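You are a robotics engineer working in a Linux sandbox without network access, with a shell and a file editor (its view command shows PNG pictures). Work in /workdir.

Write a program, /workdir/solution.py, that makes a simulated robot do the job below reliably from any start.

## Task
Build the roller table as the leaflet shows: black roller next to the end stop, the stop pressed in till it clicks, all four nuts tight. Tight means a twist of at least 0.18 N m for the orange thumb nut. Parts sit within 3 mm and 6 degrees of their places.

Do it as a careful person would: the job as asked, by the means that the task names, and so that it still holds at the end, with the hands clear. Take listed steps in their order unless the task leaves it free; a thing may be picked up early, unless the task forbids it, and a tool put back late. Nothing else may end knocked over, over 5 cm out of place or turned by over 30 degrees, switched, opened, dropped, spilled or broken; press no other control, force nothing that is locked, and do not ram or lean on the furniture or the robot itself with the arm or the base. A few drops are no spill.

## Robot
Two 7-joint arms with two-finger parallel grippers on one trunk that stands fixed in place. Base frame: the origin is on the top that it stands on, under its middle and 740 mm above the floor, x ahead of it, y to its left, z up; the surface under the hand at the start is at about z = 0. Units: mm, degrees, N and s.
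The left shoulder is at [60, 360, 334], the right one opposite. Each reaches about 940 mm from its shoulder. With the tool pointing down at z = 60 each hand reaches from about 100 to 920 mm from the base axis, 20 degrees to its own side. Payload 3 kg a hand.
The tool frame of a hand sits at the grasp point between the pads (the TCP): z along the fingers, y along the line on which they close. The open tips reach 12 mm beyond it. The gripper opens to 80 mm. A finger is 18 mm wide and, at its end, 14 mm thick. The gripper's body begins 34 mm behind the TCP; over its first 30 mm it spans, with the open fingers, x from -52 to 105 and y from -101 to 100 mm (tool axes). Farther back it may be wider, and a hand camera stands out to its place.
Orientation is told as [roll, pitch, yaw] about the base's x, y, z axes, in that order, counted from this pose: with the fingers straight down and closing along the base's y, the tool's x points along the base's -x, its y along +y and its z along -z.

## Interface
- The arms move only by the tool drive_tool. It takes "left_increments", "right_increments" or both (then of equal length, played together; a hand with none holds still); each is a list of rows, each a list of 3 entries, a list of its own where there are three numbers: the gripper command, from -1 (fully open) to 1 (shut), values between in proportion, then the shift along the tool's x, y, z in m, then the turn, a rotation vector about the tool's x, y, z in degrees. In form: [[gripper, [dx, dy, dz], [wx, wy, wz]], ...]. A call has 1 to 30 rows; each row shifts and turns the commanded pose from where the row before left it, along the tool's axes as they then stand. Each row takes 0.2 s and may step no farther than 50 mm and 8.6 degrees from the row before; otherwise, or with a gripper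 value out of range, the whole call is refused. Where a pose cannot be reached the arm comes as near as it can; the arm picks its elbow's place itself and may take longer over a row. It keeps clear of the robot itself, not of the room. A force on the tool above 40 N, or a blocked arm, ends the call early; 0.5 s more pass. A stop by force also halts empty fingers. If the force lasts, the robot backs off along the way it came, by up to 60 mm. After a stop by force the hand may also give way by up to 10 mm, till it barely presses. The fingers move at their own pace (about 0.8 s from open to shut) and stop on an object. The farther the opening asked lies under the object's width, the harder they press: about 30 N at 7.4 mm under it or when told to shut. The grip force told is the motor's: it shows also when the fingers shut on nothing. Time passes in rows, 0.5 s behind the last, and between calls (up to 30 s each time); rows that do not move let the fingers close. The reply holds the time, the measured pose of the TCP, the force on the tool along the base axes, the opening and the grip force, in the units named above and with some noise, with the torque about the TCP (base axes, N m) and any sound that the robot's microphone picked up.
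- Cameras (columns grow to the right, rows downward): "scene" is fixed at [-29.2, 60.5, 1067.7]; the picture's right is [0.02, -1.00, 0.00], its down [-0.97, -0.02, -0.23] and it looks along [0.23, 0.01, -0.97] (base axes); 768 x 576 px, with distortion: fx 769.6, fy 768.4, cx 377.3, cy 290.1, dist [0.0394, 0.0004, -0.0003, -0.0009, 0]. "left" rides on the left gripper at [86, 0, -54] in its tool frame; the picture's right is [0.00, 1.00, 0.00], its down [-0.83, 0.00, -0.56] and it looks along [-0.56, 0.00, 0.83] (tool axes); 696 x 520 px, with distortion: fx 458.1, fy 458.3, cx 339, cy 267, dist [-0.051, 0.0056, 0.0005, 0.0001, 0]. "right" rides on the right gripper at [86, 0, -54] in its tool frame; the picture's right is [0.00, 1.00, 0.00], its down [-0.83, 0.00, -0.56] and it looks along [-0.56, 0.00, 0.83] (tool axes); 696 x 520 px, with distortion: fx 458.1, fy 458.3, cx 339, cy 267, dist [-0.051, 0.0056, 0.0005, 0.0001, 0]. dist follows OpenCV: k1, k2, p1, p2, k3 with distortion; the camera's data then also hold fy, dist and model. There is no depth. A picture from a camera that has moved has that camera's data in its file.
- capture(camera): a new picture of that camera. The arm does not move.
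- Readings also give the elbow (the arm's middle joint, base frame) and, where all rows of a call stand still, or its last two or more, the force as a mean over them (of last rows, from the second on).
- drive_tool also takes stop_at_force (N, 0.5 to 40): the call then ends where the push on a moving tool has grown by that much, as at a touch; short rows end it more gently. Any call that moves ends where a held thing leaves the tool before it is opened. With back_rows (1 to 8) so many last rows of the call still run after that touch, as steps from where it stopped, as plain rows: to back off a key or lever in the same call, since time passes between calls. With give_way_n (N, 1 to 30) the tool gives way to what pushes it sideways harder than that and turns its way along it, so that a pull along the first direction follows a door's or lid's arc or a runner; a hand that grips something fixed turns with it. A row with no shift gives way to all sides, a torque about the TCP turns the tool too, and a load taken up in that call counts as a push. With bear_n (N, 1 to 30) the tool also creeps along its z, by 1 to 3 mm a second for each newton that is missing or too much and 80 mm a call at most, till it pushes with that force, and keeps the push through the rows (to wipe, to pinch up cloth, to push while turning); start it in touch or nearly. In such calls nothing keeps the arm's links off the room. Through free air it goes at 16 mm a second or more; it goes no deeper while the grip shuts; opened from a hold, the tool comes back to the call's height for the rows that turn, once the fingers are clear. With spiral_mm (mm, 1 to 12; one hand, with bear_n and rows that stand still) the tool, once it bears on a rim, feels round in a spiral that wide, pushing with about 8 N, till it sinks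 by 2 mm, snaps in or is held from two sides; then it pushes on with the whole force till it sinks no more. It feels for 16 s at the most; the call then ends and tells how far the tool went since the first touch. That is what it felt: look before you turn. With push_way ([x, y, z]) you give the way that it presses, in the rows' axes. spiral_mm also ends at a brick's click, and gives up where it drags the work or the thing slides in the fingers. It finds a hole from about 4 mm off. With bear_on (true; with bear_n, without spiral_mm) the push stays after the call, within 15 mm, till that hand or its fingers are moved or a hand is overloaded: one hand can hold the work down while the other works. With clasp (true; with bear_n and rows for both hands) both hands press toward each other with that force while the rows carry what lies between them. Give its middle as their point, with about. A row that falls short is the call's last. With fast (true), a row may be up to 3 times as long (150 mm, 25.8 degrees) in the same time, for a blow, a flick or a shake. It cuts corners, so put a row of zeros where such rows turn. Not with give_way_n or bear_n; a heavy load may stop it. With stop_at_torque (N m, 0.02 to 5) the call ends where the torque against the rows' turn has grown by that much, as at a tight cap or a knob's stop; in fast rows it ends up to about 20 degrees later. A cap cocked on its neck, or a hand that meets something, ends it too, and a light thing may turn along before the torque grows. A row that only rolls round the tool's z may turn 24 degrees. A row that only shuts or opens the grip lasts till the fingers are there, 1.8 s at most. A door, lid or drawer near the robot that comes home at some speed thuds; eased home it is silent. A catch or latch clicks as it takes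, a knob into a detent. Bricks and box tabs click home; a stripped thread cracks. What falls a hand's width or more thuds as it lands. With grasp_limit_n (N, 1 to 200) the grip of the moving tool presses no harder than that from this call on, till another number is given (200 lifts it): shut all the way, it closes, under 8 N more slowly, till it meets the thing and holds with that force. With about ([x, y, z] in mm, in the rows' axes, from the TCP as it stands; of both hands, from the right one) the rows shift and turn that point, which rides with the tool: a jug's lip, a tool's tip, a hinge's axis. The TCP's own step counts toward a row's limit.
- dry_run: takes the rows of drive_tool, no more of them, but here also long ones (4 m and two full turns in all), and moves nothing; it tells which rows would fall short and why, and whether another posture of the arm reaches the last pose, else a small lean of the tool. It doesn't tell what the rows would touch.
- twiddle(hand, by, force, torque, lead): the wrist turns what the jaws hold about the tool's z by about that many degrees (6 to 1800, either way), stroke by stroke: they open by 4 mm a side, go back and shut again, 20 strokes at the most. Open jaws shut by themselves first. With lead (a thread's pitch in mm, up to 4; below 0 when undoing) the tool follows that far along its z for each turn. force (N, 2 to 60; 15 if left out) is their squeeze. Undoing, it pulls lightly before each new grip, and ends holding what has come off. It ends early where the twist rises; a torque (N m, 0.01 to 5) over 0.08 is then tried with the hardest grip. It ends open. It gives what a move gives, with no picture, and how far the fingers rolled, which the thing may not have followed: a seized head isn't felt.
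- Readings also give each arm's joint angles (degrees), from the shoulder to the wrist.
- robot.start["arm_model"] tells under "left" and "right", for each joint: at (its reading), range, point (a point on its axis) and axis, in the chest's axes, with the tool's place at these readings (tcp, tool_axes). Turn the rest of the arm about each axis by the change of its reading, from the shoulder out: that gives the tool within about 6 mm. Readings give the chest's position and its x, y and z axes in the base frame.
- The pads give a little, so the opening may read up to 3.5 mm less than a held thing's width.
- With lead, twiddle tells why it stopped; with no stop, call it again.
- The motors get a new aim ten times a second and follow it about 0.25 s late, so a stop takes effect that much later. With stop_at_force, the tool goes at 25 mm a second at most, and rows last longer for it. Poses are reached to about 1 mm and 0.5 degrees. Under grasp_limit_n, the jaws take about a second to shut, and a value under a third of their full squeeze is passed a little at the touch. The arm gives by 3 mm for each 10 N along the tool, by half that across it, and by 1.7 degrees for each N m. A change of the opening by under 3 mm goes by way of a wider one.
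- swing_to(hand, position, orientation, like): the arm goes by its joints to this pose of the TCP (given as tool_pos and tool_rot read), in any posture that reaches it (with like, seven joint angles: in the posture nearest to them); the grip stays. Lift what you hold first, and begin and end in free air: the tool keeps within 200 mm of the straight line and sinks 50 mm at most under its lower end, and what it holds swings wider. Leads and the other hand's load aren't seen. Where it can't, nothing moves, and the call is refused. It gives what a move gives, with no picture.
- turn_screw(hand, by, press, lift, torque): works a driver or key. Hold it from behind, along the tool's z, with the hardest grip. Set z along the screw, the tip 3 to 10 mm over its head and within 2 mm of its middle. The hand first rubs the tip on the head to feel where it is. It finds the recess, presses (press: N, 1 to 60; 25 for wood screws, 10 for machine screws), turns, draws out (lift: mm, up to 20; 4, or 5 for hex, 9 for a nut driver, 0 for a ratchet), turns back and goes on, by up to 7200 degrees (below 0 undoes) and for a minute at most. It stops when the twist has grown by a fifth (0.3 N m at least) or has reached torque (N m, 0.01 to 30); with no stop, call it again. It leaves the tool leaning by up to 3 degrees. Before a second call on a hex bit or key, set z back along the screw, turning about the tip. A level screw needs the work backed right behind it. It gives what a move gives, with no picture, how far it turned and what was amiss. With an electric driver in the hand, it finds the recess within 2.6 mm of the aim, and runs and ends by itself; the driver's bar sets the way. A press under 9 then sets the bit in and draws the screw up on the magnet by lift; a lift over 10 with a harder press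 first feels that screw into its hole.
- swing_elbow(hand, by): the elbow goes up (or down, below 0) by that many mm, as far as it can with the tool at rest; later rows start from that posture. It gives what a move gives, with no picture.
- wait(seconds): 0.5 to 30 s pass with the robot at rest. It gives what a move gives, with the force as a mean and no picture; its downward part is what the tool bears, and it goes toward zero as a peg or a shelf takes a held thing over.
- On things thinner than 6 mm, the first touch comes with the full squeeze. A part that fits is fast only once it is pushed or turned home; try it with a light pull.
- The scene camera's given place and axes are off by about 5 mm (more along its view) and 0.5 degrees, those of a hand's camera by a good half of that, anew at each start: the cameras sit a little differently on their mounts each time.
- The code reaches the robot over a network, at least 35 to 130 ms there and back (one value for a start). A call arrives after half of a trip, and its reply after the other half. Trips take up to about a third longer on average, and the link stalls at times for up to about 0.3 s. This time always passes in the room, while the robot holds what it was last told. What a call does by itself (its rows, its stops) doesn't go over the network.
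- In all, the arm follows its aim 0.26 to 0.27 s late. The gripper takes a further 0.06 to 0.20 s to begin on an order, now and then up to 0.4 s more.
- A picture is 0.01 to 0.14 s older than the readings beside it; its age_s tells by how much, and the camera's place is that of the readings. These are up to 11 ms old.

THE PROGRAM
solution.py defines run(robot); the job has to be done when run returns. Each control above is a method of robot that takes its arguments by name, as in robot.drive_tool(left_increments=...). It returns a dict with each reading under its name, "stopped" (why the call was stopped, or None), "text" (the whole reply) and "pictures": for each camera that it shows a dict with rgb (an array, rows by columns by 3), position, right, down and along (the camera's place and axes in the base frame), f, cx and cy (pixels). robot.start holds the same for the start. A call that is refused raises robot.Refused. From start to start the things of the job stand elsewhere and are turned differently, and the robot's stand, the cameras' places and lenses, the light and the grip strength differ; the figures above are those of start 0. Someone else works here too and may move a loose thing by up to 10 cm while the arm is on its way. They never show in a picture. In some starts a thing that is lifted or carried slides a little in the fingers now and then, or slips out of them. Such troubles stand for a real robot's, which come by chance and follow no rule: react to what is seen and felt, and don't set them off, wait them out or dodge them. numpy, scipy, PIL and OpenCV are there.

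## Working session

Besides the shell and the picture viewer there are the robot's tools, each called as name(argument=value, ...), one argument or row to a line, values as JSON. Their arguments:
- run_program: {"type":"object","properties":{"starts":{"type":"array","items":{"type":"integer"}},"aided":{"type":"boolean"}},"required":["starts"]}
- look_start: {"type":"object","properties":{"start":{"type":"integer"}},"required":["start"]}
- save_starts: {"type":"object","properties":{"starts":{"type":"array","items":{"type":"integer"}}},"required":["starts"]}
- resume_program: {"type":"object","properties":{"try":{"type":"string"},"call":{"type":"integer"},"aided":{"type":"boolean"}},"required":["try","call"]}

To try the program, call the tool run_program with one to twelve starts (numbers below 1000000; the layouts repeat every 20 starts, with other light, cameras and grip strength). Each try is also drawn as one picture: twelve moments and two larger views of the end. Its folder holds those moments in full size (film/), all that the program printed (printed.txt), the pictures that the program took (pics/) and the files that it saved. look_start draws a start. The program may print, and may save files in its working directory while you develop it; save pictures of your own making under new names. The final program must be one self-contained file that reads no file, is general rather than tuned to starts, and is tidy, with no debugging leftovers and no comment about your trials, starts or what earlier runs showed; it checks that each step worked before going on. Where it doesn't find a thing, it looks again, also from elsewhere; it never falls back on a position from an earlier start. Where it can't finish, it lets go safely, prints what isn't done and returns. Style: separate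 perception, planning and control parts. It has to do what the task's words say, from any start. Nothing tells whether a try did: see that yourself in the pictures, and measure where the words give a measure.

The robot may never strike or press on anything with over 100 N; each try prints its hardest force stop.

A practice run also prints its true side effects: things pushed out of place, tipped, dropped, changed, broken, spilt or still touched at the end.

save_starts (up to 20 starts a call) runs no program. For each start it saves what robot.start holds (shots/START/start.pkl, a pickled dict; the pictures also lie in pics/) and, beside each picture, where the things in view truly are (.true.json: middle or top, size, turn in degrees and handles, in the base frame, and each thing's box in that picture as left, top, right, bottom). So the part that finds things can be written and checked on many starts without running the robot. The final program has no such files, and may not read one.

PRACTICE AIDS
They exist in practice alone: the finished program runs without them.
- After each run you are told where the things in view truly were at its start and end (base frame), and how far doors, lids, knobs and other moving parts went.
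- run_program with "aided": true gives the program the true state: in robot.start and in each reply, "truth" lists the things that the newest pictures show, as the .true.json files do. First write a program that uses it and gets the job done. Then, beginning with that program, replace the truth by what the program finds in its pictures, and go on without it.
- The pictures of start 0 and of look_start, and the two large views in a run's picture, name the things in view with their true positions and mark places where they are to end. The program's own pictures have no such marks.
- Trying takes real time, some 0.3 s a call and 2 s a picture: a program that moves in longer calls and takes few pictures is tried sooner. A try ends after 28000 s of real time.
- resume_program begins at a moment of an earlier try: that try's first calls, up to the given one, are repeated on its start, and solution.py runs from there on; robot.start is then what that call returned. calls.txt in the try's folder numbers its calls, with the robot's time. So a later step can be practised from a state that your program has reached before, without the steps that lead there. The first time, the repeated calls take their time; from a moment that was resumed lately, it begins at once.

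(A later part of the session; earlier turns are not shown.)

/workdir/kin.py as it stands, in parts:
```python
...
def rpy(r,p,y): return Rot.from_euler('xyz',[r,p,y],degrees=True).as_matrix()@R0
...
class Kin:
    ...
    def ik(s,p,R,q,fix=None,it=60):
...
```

```bash
cd /workdir; cat > camu.py <<'EOF'
import numpy as np, json, cv2
from PIL import Image
class Cam:
    def __init__(s,f):
        d=json.load(open(f+'.json')); s.d=d; s.rgb=np.array(Image.open(f+'.png').convert('RGB'))
        s.p=np.array(d['position']); s.R=np.array([d['right'],d['down'],d['along']]).T
        s.K=np.array([[d['f'],0,d['cx']],[0,d['fy'],d['cy']],[0,0,1]]); s.dist=np.array(d['dist'],float)
    def ray(s,u,v,flip=True):
        if flip: u,v=695-u,519-v
        n=cv2.undistortPoints(np.array([[[u,v]]],float),s.K,s.dist)[0,0]
        r=s.R@np.r_[n,1]; return r/np.linalg.norm(r)
    def plane(s,u,v,z,flip=True):
        r=s.ray(u,v,flip); return s.p+r*(z-s.p[2])/r[2]
def tri(obs):
    A=np.zeros((3,3));b=np.zeros(3)
    for c,u,v in obs:
        r=c.ray(u,v);M=np.eye(3)-np.outer(r,r);A+=M;b+=M@c.p
    return np.linalg.solve(A,b)
EOF
python3 -c "
from camu import *
np.set_printoptions(precision=1,suppress=True)
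P='runs/002_start0/pics/'
c9,c12,c14,c16,c18=[Cam(P+f'{i:03d}_left') for i in (9,12,14,16,18)]
print('far outer L',tri([(c9,149,189),(c12,53,189)]))
print('far outer R',tri([(c9,581,192),(c12,680,196),(c14,570,127),(c16,535,35)]))
print('far inner L',tri([(c9,145,211),(c12,37,218)]))
print('far inner R',tri([(c9,582,213),(c14,583,160)]))
print('near inner R',tri([(c9,594,328),(c14,656,355),(c16,593,181)]))
print('near outer R',tri([(c9,596,360),(c14,679,428),(c16,610,224)]))
print('stud near R top',tri([(c14,363,360),(c16,366,150),(c12,587,401)]))
print('stud far R top',tri([(c14,363,93),(c12,531,177)]))
print('stud near L top',tri([(c18,206,149),(c12,48,397)]))
print('green top far-left',tri([(c14,512,191),(c16,487,82),(c9,543,233)]))
print('green top far-right',tri([(c14,570,191),(c16,534,82),(c9,573,233)]))
print('green top near-right',tri([(c14,617,337),(c16,566,178),(c9,580,318)]))
print('green top near-left',tri([(c14,543,338),(c9,548,318)]))
print('base near R top',tri([(c14,624,486),(c16,577,302)]))
print('wall near R bottom',tri([(c14,604,457),(c16,571,283)]))
print('slots',[c12.plane(u,v,46) for u,v in [(99,220),(191,222),(284,223),(377,225),(470,226),(564,228)]])
c2,c5,c7=[Cam(P+f'{i:03d}_left') for i in (2,5,7)]
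print('leaflet BL',tri([(c2,101,423),(c5,168,376)]),'BR',tri([(c2,613,446),(c7,532,396),(c9,460,142)]))
print('leaflet mid',tri([(c2,361,291),(c5,472,196),(c7,229,193)]))
"
python3 -c "
from PIL import Image
P='runs/002_start0/pics/'
W=Image.new('RGB',(1600,1300))
W.paste(Image.open(P+'014_left.png').rotate(180).crop((250,70,690,440)).resize((880,740),Image.LANCZOS),(0,0))
W.paste(Image.open(P+'039_right.png').rotate(180).crop((140,0,560,330)).resize((720,566),Image.LANCZOS),(880,0))
W.paste(Image.open(P+'016_left.png').rotate(180).crop((0,0,696,240)).resize((1600,552),Image.LANCZOS),(0,745))
W.save('pics/a.png')"
```

```text
far outer L [350.4 262.8  50.5]
far outer R [347.9 -21.5  51. ]
far inner L [335.4 265.   48.6]
far inner R [335.4 -23.9  46.2]
near inner R [259.5 -20.8  49.8]
near outer R [240.3 -19.6  50.7]
stud near R top [250.5  57.4  71.3]
stud far R top [337.6  56.6  72.6]
stud near L top [250.8 216.1  71.7]
green top far-left [322.1   3.8  44.5]
green top far-right [322.1 -16.5  44.5]
green top near-right [266.7 -15.4  44. ]
green top near-left [266.7   5.7  44.4]
base near R top [231.7 -20.9  15.5]
wall near R bottom [240.  -19.5  14.6]
slots [array([335.9, 238.8,  46. ]), array([334.9, 197.4,  46. ]), array([334.4, 156.7,  46. ]), array([333.5, 116.4,  46. ]), array([333.2,  76. ,  46. ]), array([332.4,  34.7,  46. ])]
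leaflet BL [425.6 463.5   7.2] BR [406.6  44.9   7.7]
leaflet mid [483.9 249.8 124.9]
```

View /workdir/pics/a.png

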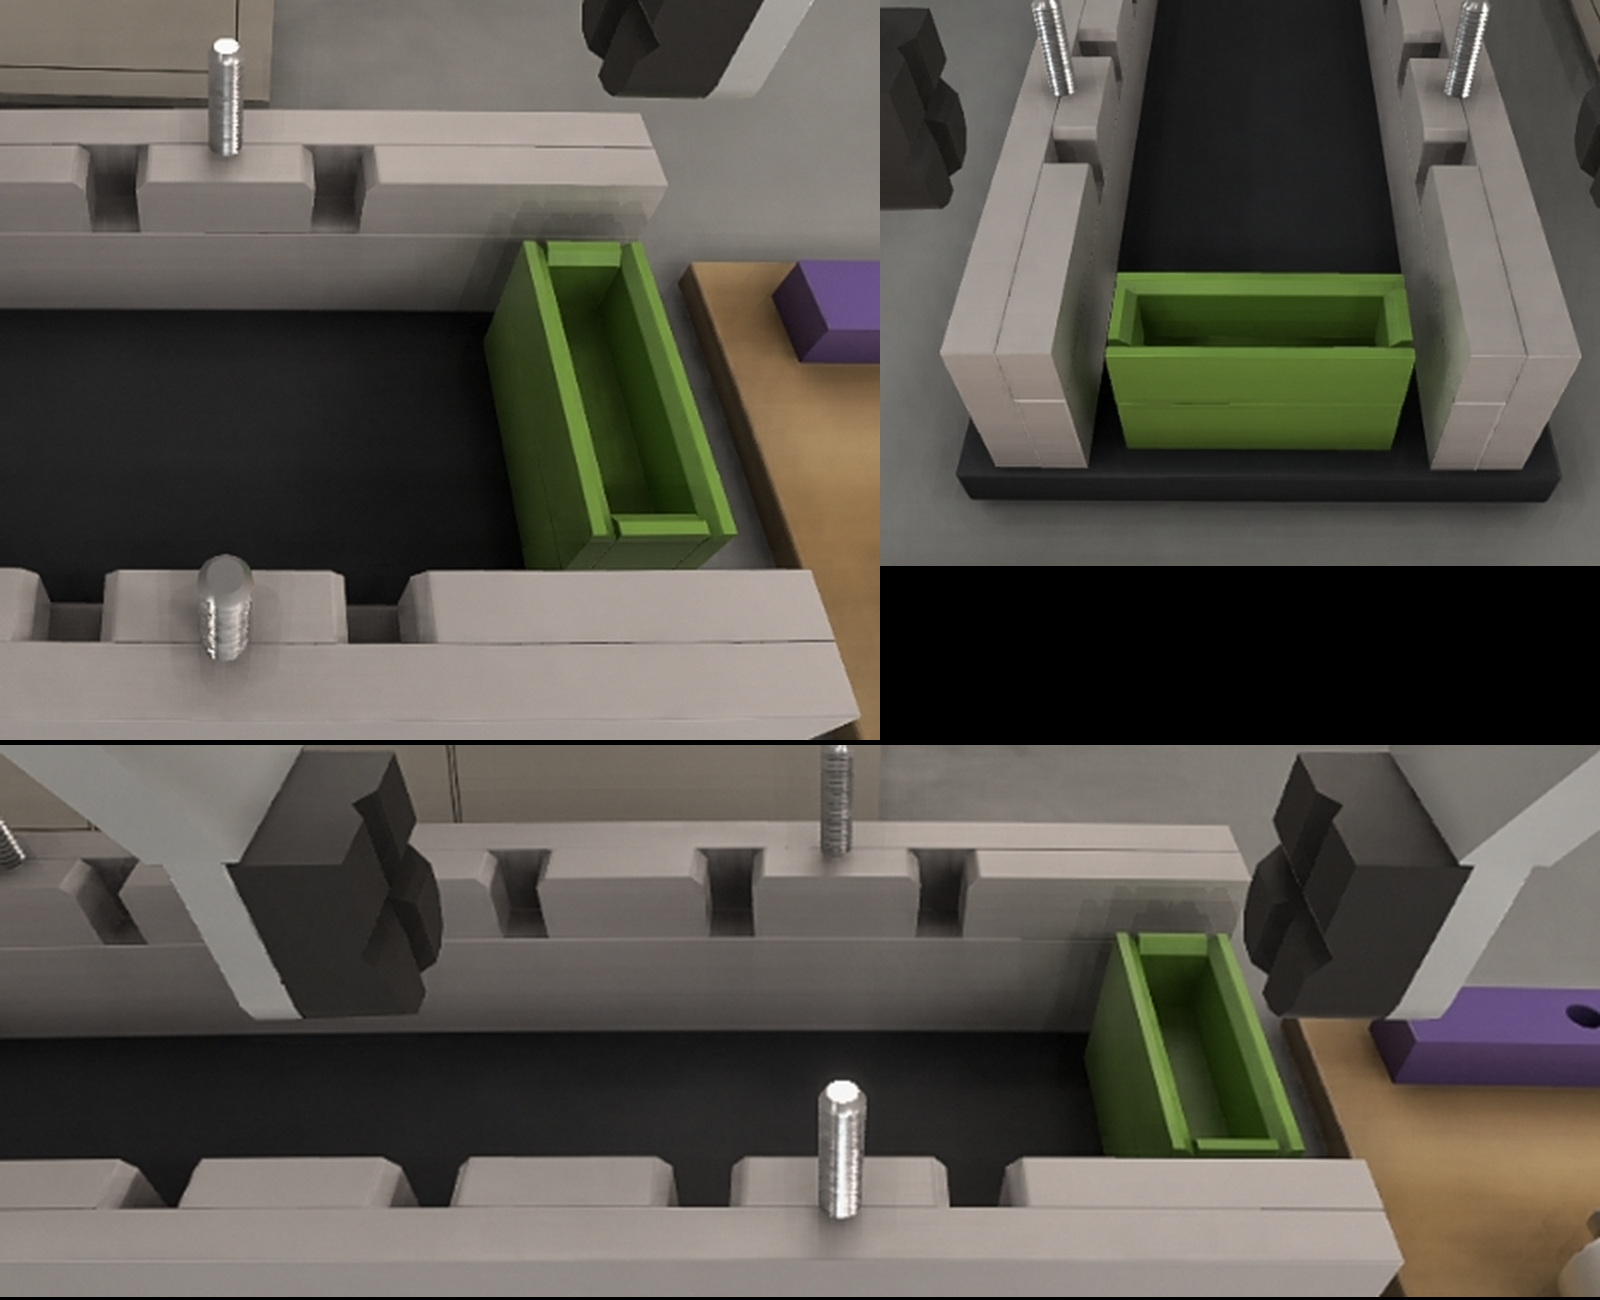

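```bash
cd /workdir; cat > head.py <<'EOF'
import numpy as np, pickle, os, json, time
from scipy.spatial.transform import Rotation as Rot
np.set_printoptions(precision=2,suppress=True,linewidth=200)
EOF
sed -n '4,/^if __name__/p' kin.py | grep -v __main__ >> head.py
cat >> head.py <<'EOF'
class B:
    def __init__(s,robot):
        s.r=robot; s.last=robot.start; s.g={'left':-1,'right':-1}; s.K={h:Kin(robot.start,h) for h in s.g}; s.shots=[]
    def pose(s,h): return np.array(s.last[h+'_tool_pos']), rpy(*s.last[h+'_tool_rot'])
    def std(s,h,p,R):
        sh=s.K[h].pt[0]; az=np.degrees(np.arctan2(p[1]-sh[1],p[0]-sh[0]))*s.K[h].ax[0][2]
        return s.K[h].ik(np.array(p,float),R,[az,0,0,130,0,50,0],fix=2)
    def go(s,h,p,R,step=40,quiet=False,**kw):
        p0,Ra=s.pose(h); p=np.array(p,float)
        rv=Rot.from_matrix(Ra.T@R).as_rotvec()
        n=int(max(1,np.ceil(np.linalg.norm(p-p0)/step),np.ceil(np.degrees(np.linalg.norm(rv))/8)))
        rows=[]
        for i in range(n):
            Ri=Ra@Rot.from_rotvec(rv*i/n).as_matrix()
            rows.append([s.g[h],(Ri.T@(p-p0)/n/1000).tolist(),np.degrees(rv/n).tolist()])
        s.last=s.r.drive_tool(**{h+'_increments':rows},**kw)
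        pp,RR=s.pose(h); q=s.std(h,p,R)
        if not quiet: print('go',h,p.round(),'err',pp-p,np.degrees(Rot.from_matrix(RR@R.T).as_rotvec()),s.last['stopped'],np.round(s.last[h+'_joint angles']),None if q is None else q.round())
    def rows(s,h,rows,**kw):
        s.last=s.r.drive_tool(**{h+'_increments':rows},**kw); s.show(h)
    def show(s,h,tag=''):
        l=s.last
        extra=[x for x in l['text'].split('\n') if not x.startswith(('left_','right_','chest','clock','left joints','right joints'))]
        print(tag,l['clock'],l[h+'_tool_pos'],l[h+'_tool_rot'],'F',l[h+'_ft_force'],'T',l[h+'_ft_torque'],'gap',l[h+'_finger_gap'],l[h+'_grip_force'],l['stopped'],extra)
    def shot(s,h,tag=''):
        pic=s.r.capture(camera=h)['pictures'][h]
        s.shots.append(dict(hand=h,tag=tag,pic=pic,pose=s.pose(h),gap=s.last[h+'_finger_gap'],q=s.last[h+'_joint angles'])); pickle.dump(s.shots,open('shots.pkl','wb'))
    def view(s,h,target,dist,R,tag=''):
        c=np.array(target,float)-dist*(R@np.array([-0.56,0,0.83]))
        s.go(h,c-R@np.array([86,0,-54.]),R); s.r.wait(seconds=0.5); s.last=s.r.wait(seconds=0.5); s.shot(h,tag)
EOF
cp head.py solution.py; cat >> solution.py <<'EOF'
def run(robot):
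    b=B(robot); T={t['name']:t for t in robot.start['truth']}
    F=np.array(T['roller table frame']['centre']); F[2]=45
    h='left'
    p,R=b.pose(h); b.go(h,[p[0],p[1],360],R); b.go(h,[480,200,360],R)
    for d,r,pi,y,off in [(290,0,34,0,0),(240,0,10,0,0),(230,0,10,-50,0),(230,0,10,45,-30),(230,0,20,-90,-60),(170,0,30,0,-90),(170,0,30,0,90),(170,0,0,0,-90)]:
        b.view(h,F+[0,off,0],d,rpy(r,pi,y),'frame')
    b.show(h)
    for k in range(3): b.rows(h,[[-1,[0,0,0],[0,0,0]]])
    for k in range(3): b.rows(h,[[-1,[0.0005,0,0],[0,0,0]]])
    b.rows(h,[[-1,[0,0.04,0],[0,0,0]]]*2)
    for k in range(3): b.rows(h,[[-1,[0,0,0],[0,0,0]]])
    b.view(h,[260,-180,20],300,rpy(0,34,0),'rboard')
    b.view(h,[235,-130,20],190,rpy(0,34,0),'rboard')
    b.view(h,[235,-130,20],160,rpy(0,0,0),'rboard')
    b.view(h,[235,-260,20],160,rpy(0,10,0),'rboard')
    b.view(h,[235,-160,20],190,rpy(0,10,-70),'rboard')
    b.view(h,[330,-180,20],220,rpy(0,10,-70),'rboard')
    b.view(h,F,290,rpy(0,34,0),'frame')
    b.view(h,[290,440,20],300,rpy(0,34,0),'lboard')
    b.view(h,[290,400,20],190,rpy(0,34,0),'lboard')
    b.go(h,[350,440,200],rpy(0,20,0)); b.go(h,[400,520,330],rpy(0,0,0))
    h='right'
    p,R=b.pose(h); b.go(h,[400,-150,300],R)
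    for d,r,pi,y,off in [(290,0,34,0,0),(240,0,10,0,0),(230,0,10,-50,0),(230,0,10,45,0),(230,0,20,90,0),(170,0,0,90,-90),(170,0,0,90,60)]:
        b.view(h,F+[0,off,0],d,rpy(r,pi,y),'frame')
    b.go(h,[400,-150,200],rpy(0,0,0))
    for g in (-1,-0.5,0,0.5,1):
        b.rows(h,[[g,[0,0,0],[0,0,0]]]); b.shot(h,'fingers')
EOF
```

```text
(no output)
```

run_program(
  starts=[0],
  aided=true,
)

```text
start 0: the program ran to its end; ended at 126 s after 122 calls; force stops 0; side effects: none; picture: runs/003_start0/film.png
truly, at the start (base frame, mm): roller table frame middle [297.0, 126.0, 36.0], turned -90.0 degrees; silver roller middle [271.0, 537.0, 21.0], turned -90.0 degrees; silver roller middle [270.0, 473.0, 21.0], turned -90.0 degrees; silver roller middle [270.0, 409.0, 21.0], turned -90.0 degrees; silver roller middle [270.0, 345.0, 21.0], turned -90.0 degrees; silver roller middle [232.0, -79.0, 21.0], turned -90.0 degrees; black brake roller middle [232.0, -139.0, 21.0], turned -90.0 degrees; purple guide rail middle [336.0, 441.0, 14.0], turned -90.0 degrees; purple guide rail middle [330.0, -180.0, 14.0], turned -90.0 degrees; orange thumb nut middle [206.0, -234.0, 16.0], turned -90.0 degrees; orange thumb nut middle [206.0, -289.0, 16.0], turned -90.0 degrees; orange thumb nut middle [262.0, -234.0, 16.0], turned -90.0 degrees; orange thumb nut middle [262.0, -289.0, 16.0], turned -90.0 degrees; pink end stop middle [234.0, -185.0, 33.0], turned -90.0 degrees; leaflet middle [513.0, 252.0, 133.0], turned -93.0 degrees; right parts board of the roller table middle [264.0, -179.0, 8.0], turned -90.0 degrees
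truly, at the end (base frame, mm): roller table frame middle [297.0, 126.0, 36.0], turned -90.0 degrees; silver roller middle [271.0, 537.0, 21.0], turned -90.0 degrees; silver roller middle [270.0, 473.0, 21.0], turned -90.0 degrees; silver roller middle [270.0, 409.0, 21.0], turned -90.0 degrees; silver roller middle [270.0, 345.0, 21.0], turned -90.0 degrees; silver roller middle [232.0, -79.0, 21.0], turned -90.0 degrees; black brake roller middle [232.0, -139.0, 21.0], turned -90.0 degrees; purple guide rail middle [336.0, 441.0, 14.0], turned -90.0 degrees; purple guide rail middle [330.0, -180.0, 14.0], turned -90.0 degrees; orange thumb nut middle [206.0, -234.0, 16.0], turned -90.0 degrees; orange thumb nut middle [206.0, -289.0, 16.0], turned -90.0 degrees; orange thumb nut middle [262.0, -234.0, 16.0], turned -90.0 degrees; orange thumb nut middle [262.0, -289.0, 16.0], turned -90.0 degrees; pink end stop middle [234.0, -185.0, 33.0], turned -90.0 degrees; right parts board of the roller table middle [264.0, -179.0, 8.0], turned -90.0 degrees; left parts board of the roller table middle [270.0, 441.0, 8.0], turned -90.0 degrees
  0.] [ 31.  -7.   0. 139.  17.  78.  23.]
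go left [331. 440. 228.] err [  -5.06 -606.3   -74.32] [-14.59 -20.83 -68.93] None [ 48.  26.  16. 110. -10.  56.   0.] [-12. -16.   0. 151.  -7.  79.  -9.]
go left [331. 400. 117.] err [-0.08  0.9  -1.38] [-0.08  0.1  -0.14] None [ 61.  -1. -68. 156.  -5.  59.  -2.] [ -6.  -1.   0. 156.  -4.  59.  -3.]
go left [350. 440. 200.] err [1.3 1.3 0.2] [-0.09 -0.1   0.03] None [ 40. -32. -56. 157. -30.  68.  12.] [-13. -19.   0. 158.  -5.  61. -10.]
go left [400. 520. 330.] err [ 0.1 -0.9 -0.7] [ 0.1  0.3 -0.1] None [ 32. -48. -49. 146. -36.  73.   6.] [-25. -30.   0. 149.  -0.  61. -25.]
go right [ 400. -150.  300.] err [-1.1 -0.5  1.2] [-0.1 -0.1 -0.1] None [ 15. -25.  16. 148.   8.  56.  25.] [ 32. -24.   0. 148.   0.  55.  32.]
go right [338. 126. 243.] err [-0.16  1.    0.2 ] [0.08 0.2  0.34] None [ 27.  22.  28. 106.  18.  76.  47.] [ 52.  20.   0. 105.  27.  79.  41.]
go right [275. 126. 196.] err [ 0.15  0.7  -0.4 ] [-0.  -0.1 -0.5] None [ 36.  11.  29. 127.   5.  48.  61.] [ 64.  10.   0. 127.  12.  48.  56.]
go right [285. 140. 187.] err [ 0.81 -0.08 -0.35] [-0.45 -0.25  0.22] None [ 41.  11.  23. 130.   7.  36. 108.] [ 64.  10.   0. 130.  15.  37. 102.]
go right [284. 113. 187.] err [-1.11  0.29 -0.05] [0.42 0.28 0.01] None [ 33.  14.  32. 125.  -4.  53.  22.] [ 64.  12.   0. 124.   4.  53.  16.]
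go right [297. 133. 188.] err [ 0.5  -0.3   0.62] [-0.2   0.09  0.27] None [ 36.  24.  34. 111. -21.  70. -10.] [ 67.  20.   0. 111.  -8.  67. -19.]
go right [297.  27. 132.] err [-0.6 -0.4 -0.4] [ 0.3 -0.  -0.2] None [ 21.   7.  36. 147.  -9.  28. -25.] [ 59.   6.   0. 146.   0.  28. -32.]
go right [297. 177. 132.] err [1.  1.1 0.6] [-0.2  0.   0. ] None [ 35.  27.  31. 118. -22.  40.  -9.] [ 66.  23.   0. 119.   0.  38. -24.]
go right [ 400. -150.  200.] err [-0.6 -1.3  1.3] [ 0.1 -0.2 -0.2] None [ 14. -14.  18. 155.   7.  38.  27.] [ 32. -13.   0. 155.   0.  38.  32.]
 121.2 [399.3, -150.9, 201.1] [0.0, -0.2, -0.1] F [-0.5, 0.2, -0.5] T [-0.04, -0.02, -0.01] gap 80.2 0.0 None []
 122.3 [399.3, -150.9, 201.1] [0.0, -0.2, -0.1] F [-0.3, -0.2, 0.6] T [-0.02, -0.01, 0.03] gap 60.1 0.0 None []
 123.4 [399.3, -150.8, 201.1] [0.0, -0.2, -0.1] F [0.6, -0.5, -0.1] T [-0.02, 0.01, 0.01] gap 40.0 0.1 None []
 124.5 [399.3, -150.8, 201.1] [0.0, -0.2, -0.1] F [0.9, -0.4, -0.4] T [0.01, 0.01, -0.04] gap 20.1 0.0 None []
 125.8 [399.3, -150.8, 201.1] [0.0, -0.2, -0.1] F [-0.1, -1.3, -0.2] T [-0.02, 0.0, 0.0] gap 0.1 23.4 None []
```

```bash
cd /workdir; cat $(ls -d runs/* | tail -1)/printed.txt
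```

```text
go left [624. 307. 360.] err [-0.7 -0.4  0.8] [ 0.  -0.1  0. ] None [  4.   2.   1. 112.  -0.  66.   6.] [  5.   2.   0. 112.  -0.  66.   5.]
go left [480. 200. 360.] err [ 0.2  1.  -0.5] [ 0.1 -0.2  0. ] None [ 11. -18.   9. 134.   3.  64.  18.] [ 21. -18.   0. 134.  -0.  64.  21.]
go left [338. 126. 243.] err [-1.16  0.4   0.1 ] [0.08 0.3  0.04] None [ 18.  -7.  14. 139.  19.  79.  22.] [ 31.  -7.   0. 139.  17.  78.  23.]
go left [275. 126. 196.] err [-0.25 -1.4   0.3 ] [-0.2  -0.1  -0.27] None [ 24. -25.  23. 164.  22.  49.  28.] [ 45. -24.   0. 164.  10.  47.  38.]
go left [285. 140. 187.] err [-0.19  1.02  0.45] [-0.04  0.35  0.05] None [ 28. -22.  18. 163.   8.  49. -12.] [ 45. -21.   0. 163.  -1.  48.  -4.]
go left [284.  83. 187.] err [ 0.39 -0.61 -0.15] [ 0.28 -0.    0.17] None [ 21. -20.  30. 162.  32.  40.  69.] [ 49. -18.   0. 163.  17.  36.  80.]
go left [297.  59. 188.] err [-0.6  -0.3  -0.38] [-0.2  -0.28 -0.2 ] None [ 28.  -6.  28. 147. -10.  56. -28.] [ 56.  -6.   0. 147. -13.  56. -25.]
go left [333.  36. 125.] err [0.52 0.8  0.27] [0.34 0.4  0.3 ] None [ 22.  13.  21. 136.  19.  56.  30.] [ 43.  12.   0. 136.  24.  57.  25.]
go left [333. 216. 125.] err [-1.08  0.9  -0.13] [-0.09 -0.3   0.05] None [ 11.  -1.  12. 154.  14.  56.  12.] [ 23.  -1.   0. 154.  13.  56.  12.]
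go left [288.  36. 132.] err [ 1.3  0.4 -0.5] [0.2 0.2 0.1] None [ 24.  -2.  31. 157.   3.  25.  53.] [ 55.  -2.   0. 157.  -0.  25.  55.]
 38.9 [289.2, 36.5, 131.4] [0.0, 0.3, 0.0] F [0.3, -0.1, 0.4] T [0.0, 0.01, -0.01] gap 80.0 0.0 None []
 39.8 [289.3, 36.5, 131.4] [0.0, 0.3, 0.0] F [0.4, -0.2, -0.2] T [-0.04, -0.01, -0.01] gap 80.0 0.1 None []
 40.6 [289.3, 36.5, 131.4] [0.0, 0.3, 0.0] F [0.2, -0.6, -0.8] T [0.0, -0.01, -0.01] gap 80.0 0.1 None []
 41.4 [289.3, 36.5, 131.4] [0.0, 0.3, 0.0] F [1.0, 0.0, -1.1] T [0.0, -0.02, -0.01] gap 80.0 0.0 None []
 42.2 [288.2, 36.4, 131.3] [0.0, 0.3, 0.0] F [0.1, -0.3, 0.7] T [0.03, 0.05, -0.01] gap 80.0 0.1 None []
 43.0 [288.2, 36.5, 131.2] [0.0, 0.3, 0.0] F [-1.0, -0.3, -0.3] T [0.04, -0.02, 0.0] gap 80.0 0.0 None []
 43.8 [287.1, 35.5, 131.3] [0.0, 0.3, 0.0] F [0.1, -0.3, 0.3] T [0.03, 0.03, -0.02] gap 80.0 0.1 None []
 44.8 [286.9, 114.5, 130.7] [-0.3, 0.3, 0.0] F [-0.1, -0.7, -0.2] T [0.04, 0.02, 0.04] gap 80.0 0.1 None []
 45.6 [286.9, 114.6, 130.7] [0.0, 0.3, 0.0] F [-0.6, -0.2, -0.3] T [0.0, 0.01, 0.0] gap 80.0 0.0 None []
 46.5 [286.8, 114.5, 130.7] [0.0, 0.3, 0.0] F [-0.5, -0.7, -0.4] T [-0.01, 0.01, 0.03] gap 80.0 0.0 None []
 47.3 [286.8, 114.5, 130.7] [0.0, 0.3, 0.0] F [0.1, -0.4, -0.5] T [0.01, 0.01, 0.03] gap 80.0 0.0 None []
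go left [ 301. -180.  228.] err [ -2.66  62.3  -18.72] [ 0.25 -7.5  -0.25] None [ 30.  16.  29. 118.  16.  63.  49.] [ 57.  24.   0. 101.  29.  77.  45.]
go left [ 276. -130.  117.] err [-1.48  0.1  -0.68] [-0.25  0.1  -0.03] None [ 31.  30.  29. 117.  18.  57.  46.] [ 58.  26.   0. 116.  33.  62.  36.]
go left [ 231. -130.   99.] err [-0.3  0.3  0. ] [-0.1  0.2  0.2] None [ 54.  19.  16. 134. -11.  28.  78.] [ 71.  19.   0. 134.  -0.  28.  71.]
go left [ 245. -260.   98.] err [ 0.26  0.5  -0.63] [ 0.2   0.1  -0.03] None [ 54.  38.  20. 102.  -4.  45.  72.] [ 72.  36.   0. 102.  13.  46.  62.]
go left [ 234. -158.  126.] err [ 0.31 -2.36  0.53] [ 0.07 -0.19 -0.23] None [ 41.  26.  31. 119. -17.  50.  13.] [ 71.  22.   0. 120.   0.  48.   1.]
go left [ 325. -167.  153.] err [ 0.69  0.26 -0.41] [ 0.19  0.07 -0.1 ] None [ 48.  26.  16. 110. -10.  56.   0.] [ 64.  25.   0. 110.  -1.  55.  -6.]
go left [338. 126. 243.] err [ -12.06 -292.3   -89.3 ] [-14.59 -20.83 -68.93] None [ 48.  26.  16. 110. -10.  56.   0.] [ 31.  -7.   0. 139.  17.  78.  23.]
go left [331. 440. 228.] err [  -5.06 -606.3   -74.32] [-14.59 -20.83 -68.93] None [ 48.  26.  16. 110. -10.  56.   0.] [-12. -16.   0. 151.  -7.  79.  -9.]
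go left [331. 400. 117.] err [-0.08  0.9  -1.38] [-0.08  0.1  -0.14] None [ 61.  -1. -68. 156.  -5.  59.  -2.] [ -6.  -1.   0. 156.  -4.  59.  -3.]
go left [350. 440. 200.] err [1.3 1.3 0.2] [-0.09 -0.1   0.03] None [ 40. -32. -56. 157. -30.  68.  12.] [-13. -19.   0. 158.  -5.  61. -10.]
go left [400. 520. 330.] err [ 0.1 -0.9 -0.7] [ 0.1  0.3 -0.1] None [ 32. -48. -49. 146. -36.  73.   6.] [-25. -30.   0. 149.  -0.  61. -25.]
go right [ 400. -150.  300.] err [-1.1 -0.5  1.2] [-0.1 -0.1 -0.1] None [ 15. -25.  16. 148.   8.  56.  25.] [ 32. -24.   0. 148.   0.  55.  32.]
go right [338. 126. 243.] err [-0.16  1.    0.2 ] [0.08 0.2  0.34] None [ 27.  22.  28. 106.  18.  76.  47.] [ 52.  20.   0. 105.  27.  79.  41.]
go right [275. 126. 196.] err [ 0.15  0.7  -0.4 ] [-0.  -0.1 -0.5] None [ 36.  11.  29. 127.   5.  48.  61.] [ 64.  10.   0. 127.  12.  48.  56.]
go right [285. 140. 187.] err [ 0.81 -0.08 -0.35] [-0.45 -0.25  0.22] None [ 41.  11.  23. 130.   7.  36. 108.] [ 64.  10.   0. 130.  15.  37. 102.]
go right [284. 113. 187.] err [-1.11  0.29 -0.05] [0.42 0.28 0.01] None [ 33.  14.  32. 125.  -4.  53.  22.] [ 64.  12.   0. 124.   4.  53.  16.]
go right [297. 133. 188.] err [ 0.5  -0.3   0.62] [-0.2   0.09  0.27] None [ 36.  24.  34. 111. -21.  70. -10.] [ 67.  20.   0. 111.  -8.  67. -19.]
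go right [297.  27. 132.] err [-0.6 -0.4 -0.4] [ 0.3 -0.  -0.2] None [ 21.   7.  36. 147.  -9.  28. -25.] [ 59.   6.   0. 146.   0.  28. -32.]
go right [297. 177. 132.] err [1.  1.1 0.6] [-0.2  0.   0. ] None [ 35.  27.  31. 118. -22.  40.  -9.] [ 66.  23.   0. 119.   0.  38. -24.]
go right [ 400. -150.  200.] err [-0.6 -1.3  1.3] [ 0.1 -0.2 -0.2] None [ 14. -14.  18. 155.   7.  38.  27.] [ 32. -13.   0. 155.   0.  38.  32.]
 121.2 [399.3, -150.9, 201.1] [0.0, -0.2, -0.1] F [-0.5, 0.2, -0.5] T [-0.04, -0.02, -0.01] gap 80.2 0.0 None []
 122.3 [399.3, -150.9, 201.1] [0.0, -0.2, -0.1] F [-0.3, -0.2, 0.6] T [-0.02, -0.01, 0.03] gap 60.1 0.0 None []
 123.4 [399.3, -150.8, 201.1] [0.0, -0.2, -0.1] F [0.6, -0.5, -0.1] T [-0.02, 0.01, 0.01] gap 40.0 0.1 None []
 124.5 [399.3, -150.8, 201.1] [0.0, -0.2, -0.1] F [0.9, -0.4, -0.4] T [0.01, 0.01, -0.04] gap 20.1 0.0 None []
 125.8 [399.3, -150.8, 201.1] [0.0, -0.2, -0.1] F [-0.1, -1.3, -0.2] T [-0.02, 0.0, 0.0] gap 0.1 23.4 None []
```

```bash
cd /workdir; cat > sm.py <<'EOF'
import sys,pickle,numpy as np
from PIL import Image, ImageDraw
def montage(ims,out,cols=3,scale=1.0,labels=None,rot=True):
    ims=[Image.fromarray(np.ascontiguousarray(i[::-1,::-1] if rot else i)) for i in ims]
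    if scale!=1: ims=[i.resize((int(i.width*scale),int(i.height*scale)),Image.LANCZOS) for i in ims]
    w=max(i.width for i in ims);h=max(i.height for i in ims)
    W=Image.new('RGB',(w*min(cols,len(ims)),h*((len(ims)+cols-1)//cols)))
    for k,i in enumerate(ims):
        ImageDraw.Draw(i).text((4,4),str(labels[k] if labels else k),fill=(255,255,0))
        W.paste(i,((k%cols)*w,(k//cols)*h))
    W.save(out)
if __name__=='__main__':
    S=pickle.load(open(sys.argv[1],'rb')); idx=eval(sys.argv[2]) if len(sys.argv)>2 else range(len(S))
    sc=float(sys.argv[3]) if len(sys.argv)>3 else 1; cols=int(sys.argv[4]) if len(sys.argv)>4 else 3
    montage([S[i]['pic']['rgb'] for i in idx],'pics/a.png',cols,sc,[f"{i} {S[i]['hand']} {S[i]['tag']}" for i in idx])
EOF
python3 sm.py runs/003_start0/shots.pkl "range(29)" 0.48 6
python3 -c "
import pickle,numpy as np
np.set_printoptions(precision=4,suppress=True)
S=pickle.load(open('runs/003_start0/shots.pkl','rb'))
for s in S[:6]+S[17:21]:
    p,R=s['pose'];c=s['pic']
    print(R.T@(c['position']-p),R.T@c['along'],R.T@c['right'],c['age_s'])
"
```

```text
[ 86.2487  -0.5283 -53.5004] [-0.5628  0.0009  0.8266] [-0.0002  1.     -0.0012] 0.045
[ 86.3453  -0.3849 -53.8557] [-0.5615  0.      0.8275] [-0.0008  1.     -0.0006] 0.028
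[ 85.8443  -0.2634 -53.5439] [-0.5619  0.0014  0.8273] [ 0.0002  1.     -0.0015] 0.052
[ 87.0618   0.1235 -53.427 ] [-0.5636  0.0006  0.8261] [ 0.0002  1.     -0.0005] 0.049
[ 85.7702  -0.1005 -53.7237] [-0.5612 -0.0001  0.8276] [-0.0013  1.     -0.0009] 0.042
[ 86.2693  -0.2542 -53.4825] [-0.562   0.0016  0.8272] [-0.0005  1.     -0.0024] 0.022
[ 85.6981  -0.9636 -54.2091] [-0.5628  0.0022  0.8266] [-0.      1.     -0.0026] 0.04
[ 85.6855  -0.9243 -54.1749] [-0.562   0.0007  0.8272] [-0.0001  1.     -0.001 ] 0.033
[ 85.3894  -0.1205 -54.2506] [-0.5605  0.0001  0.828 ] [-0.0016  1.     -0.0012] 0.04
[ 86.4482  -0.8835 -54.4553] [-0.5633  0.0017  0.8262] [-0.0005  1.     -0.0024] 0.033
```

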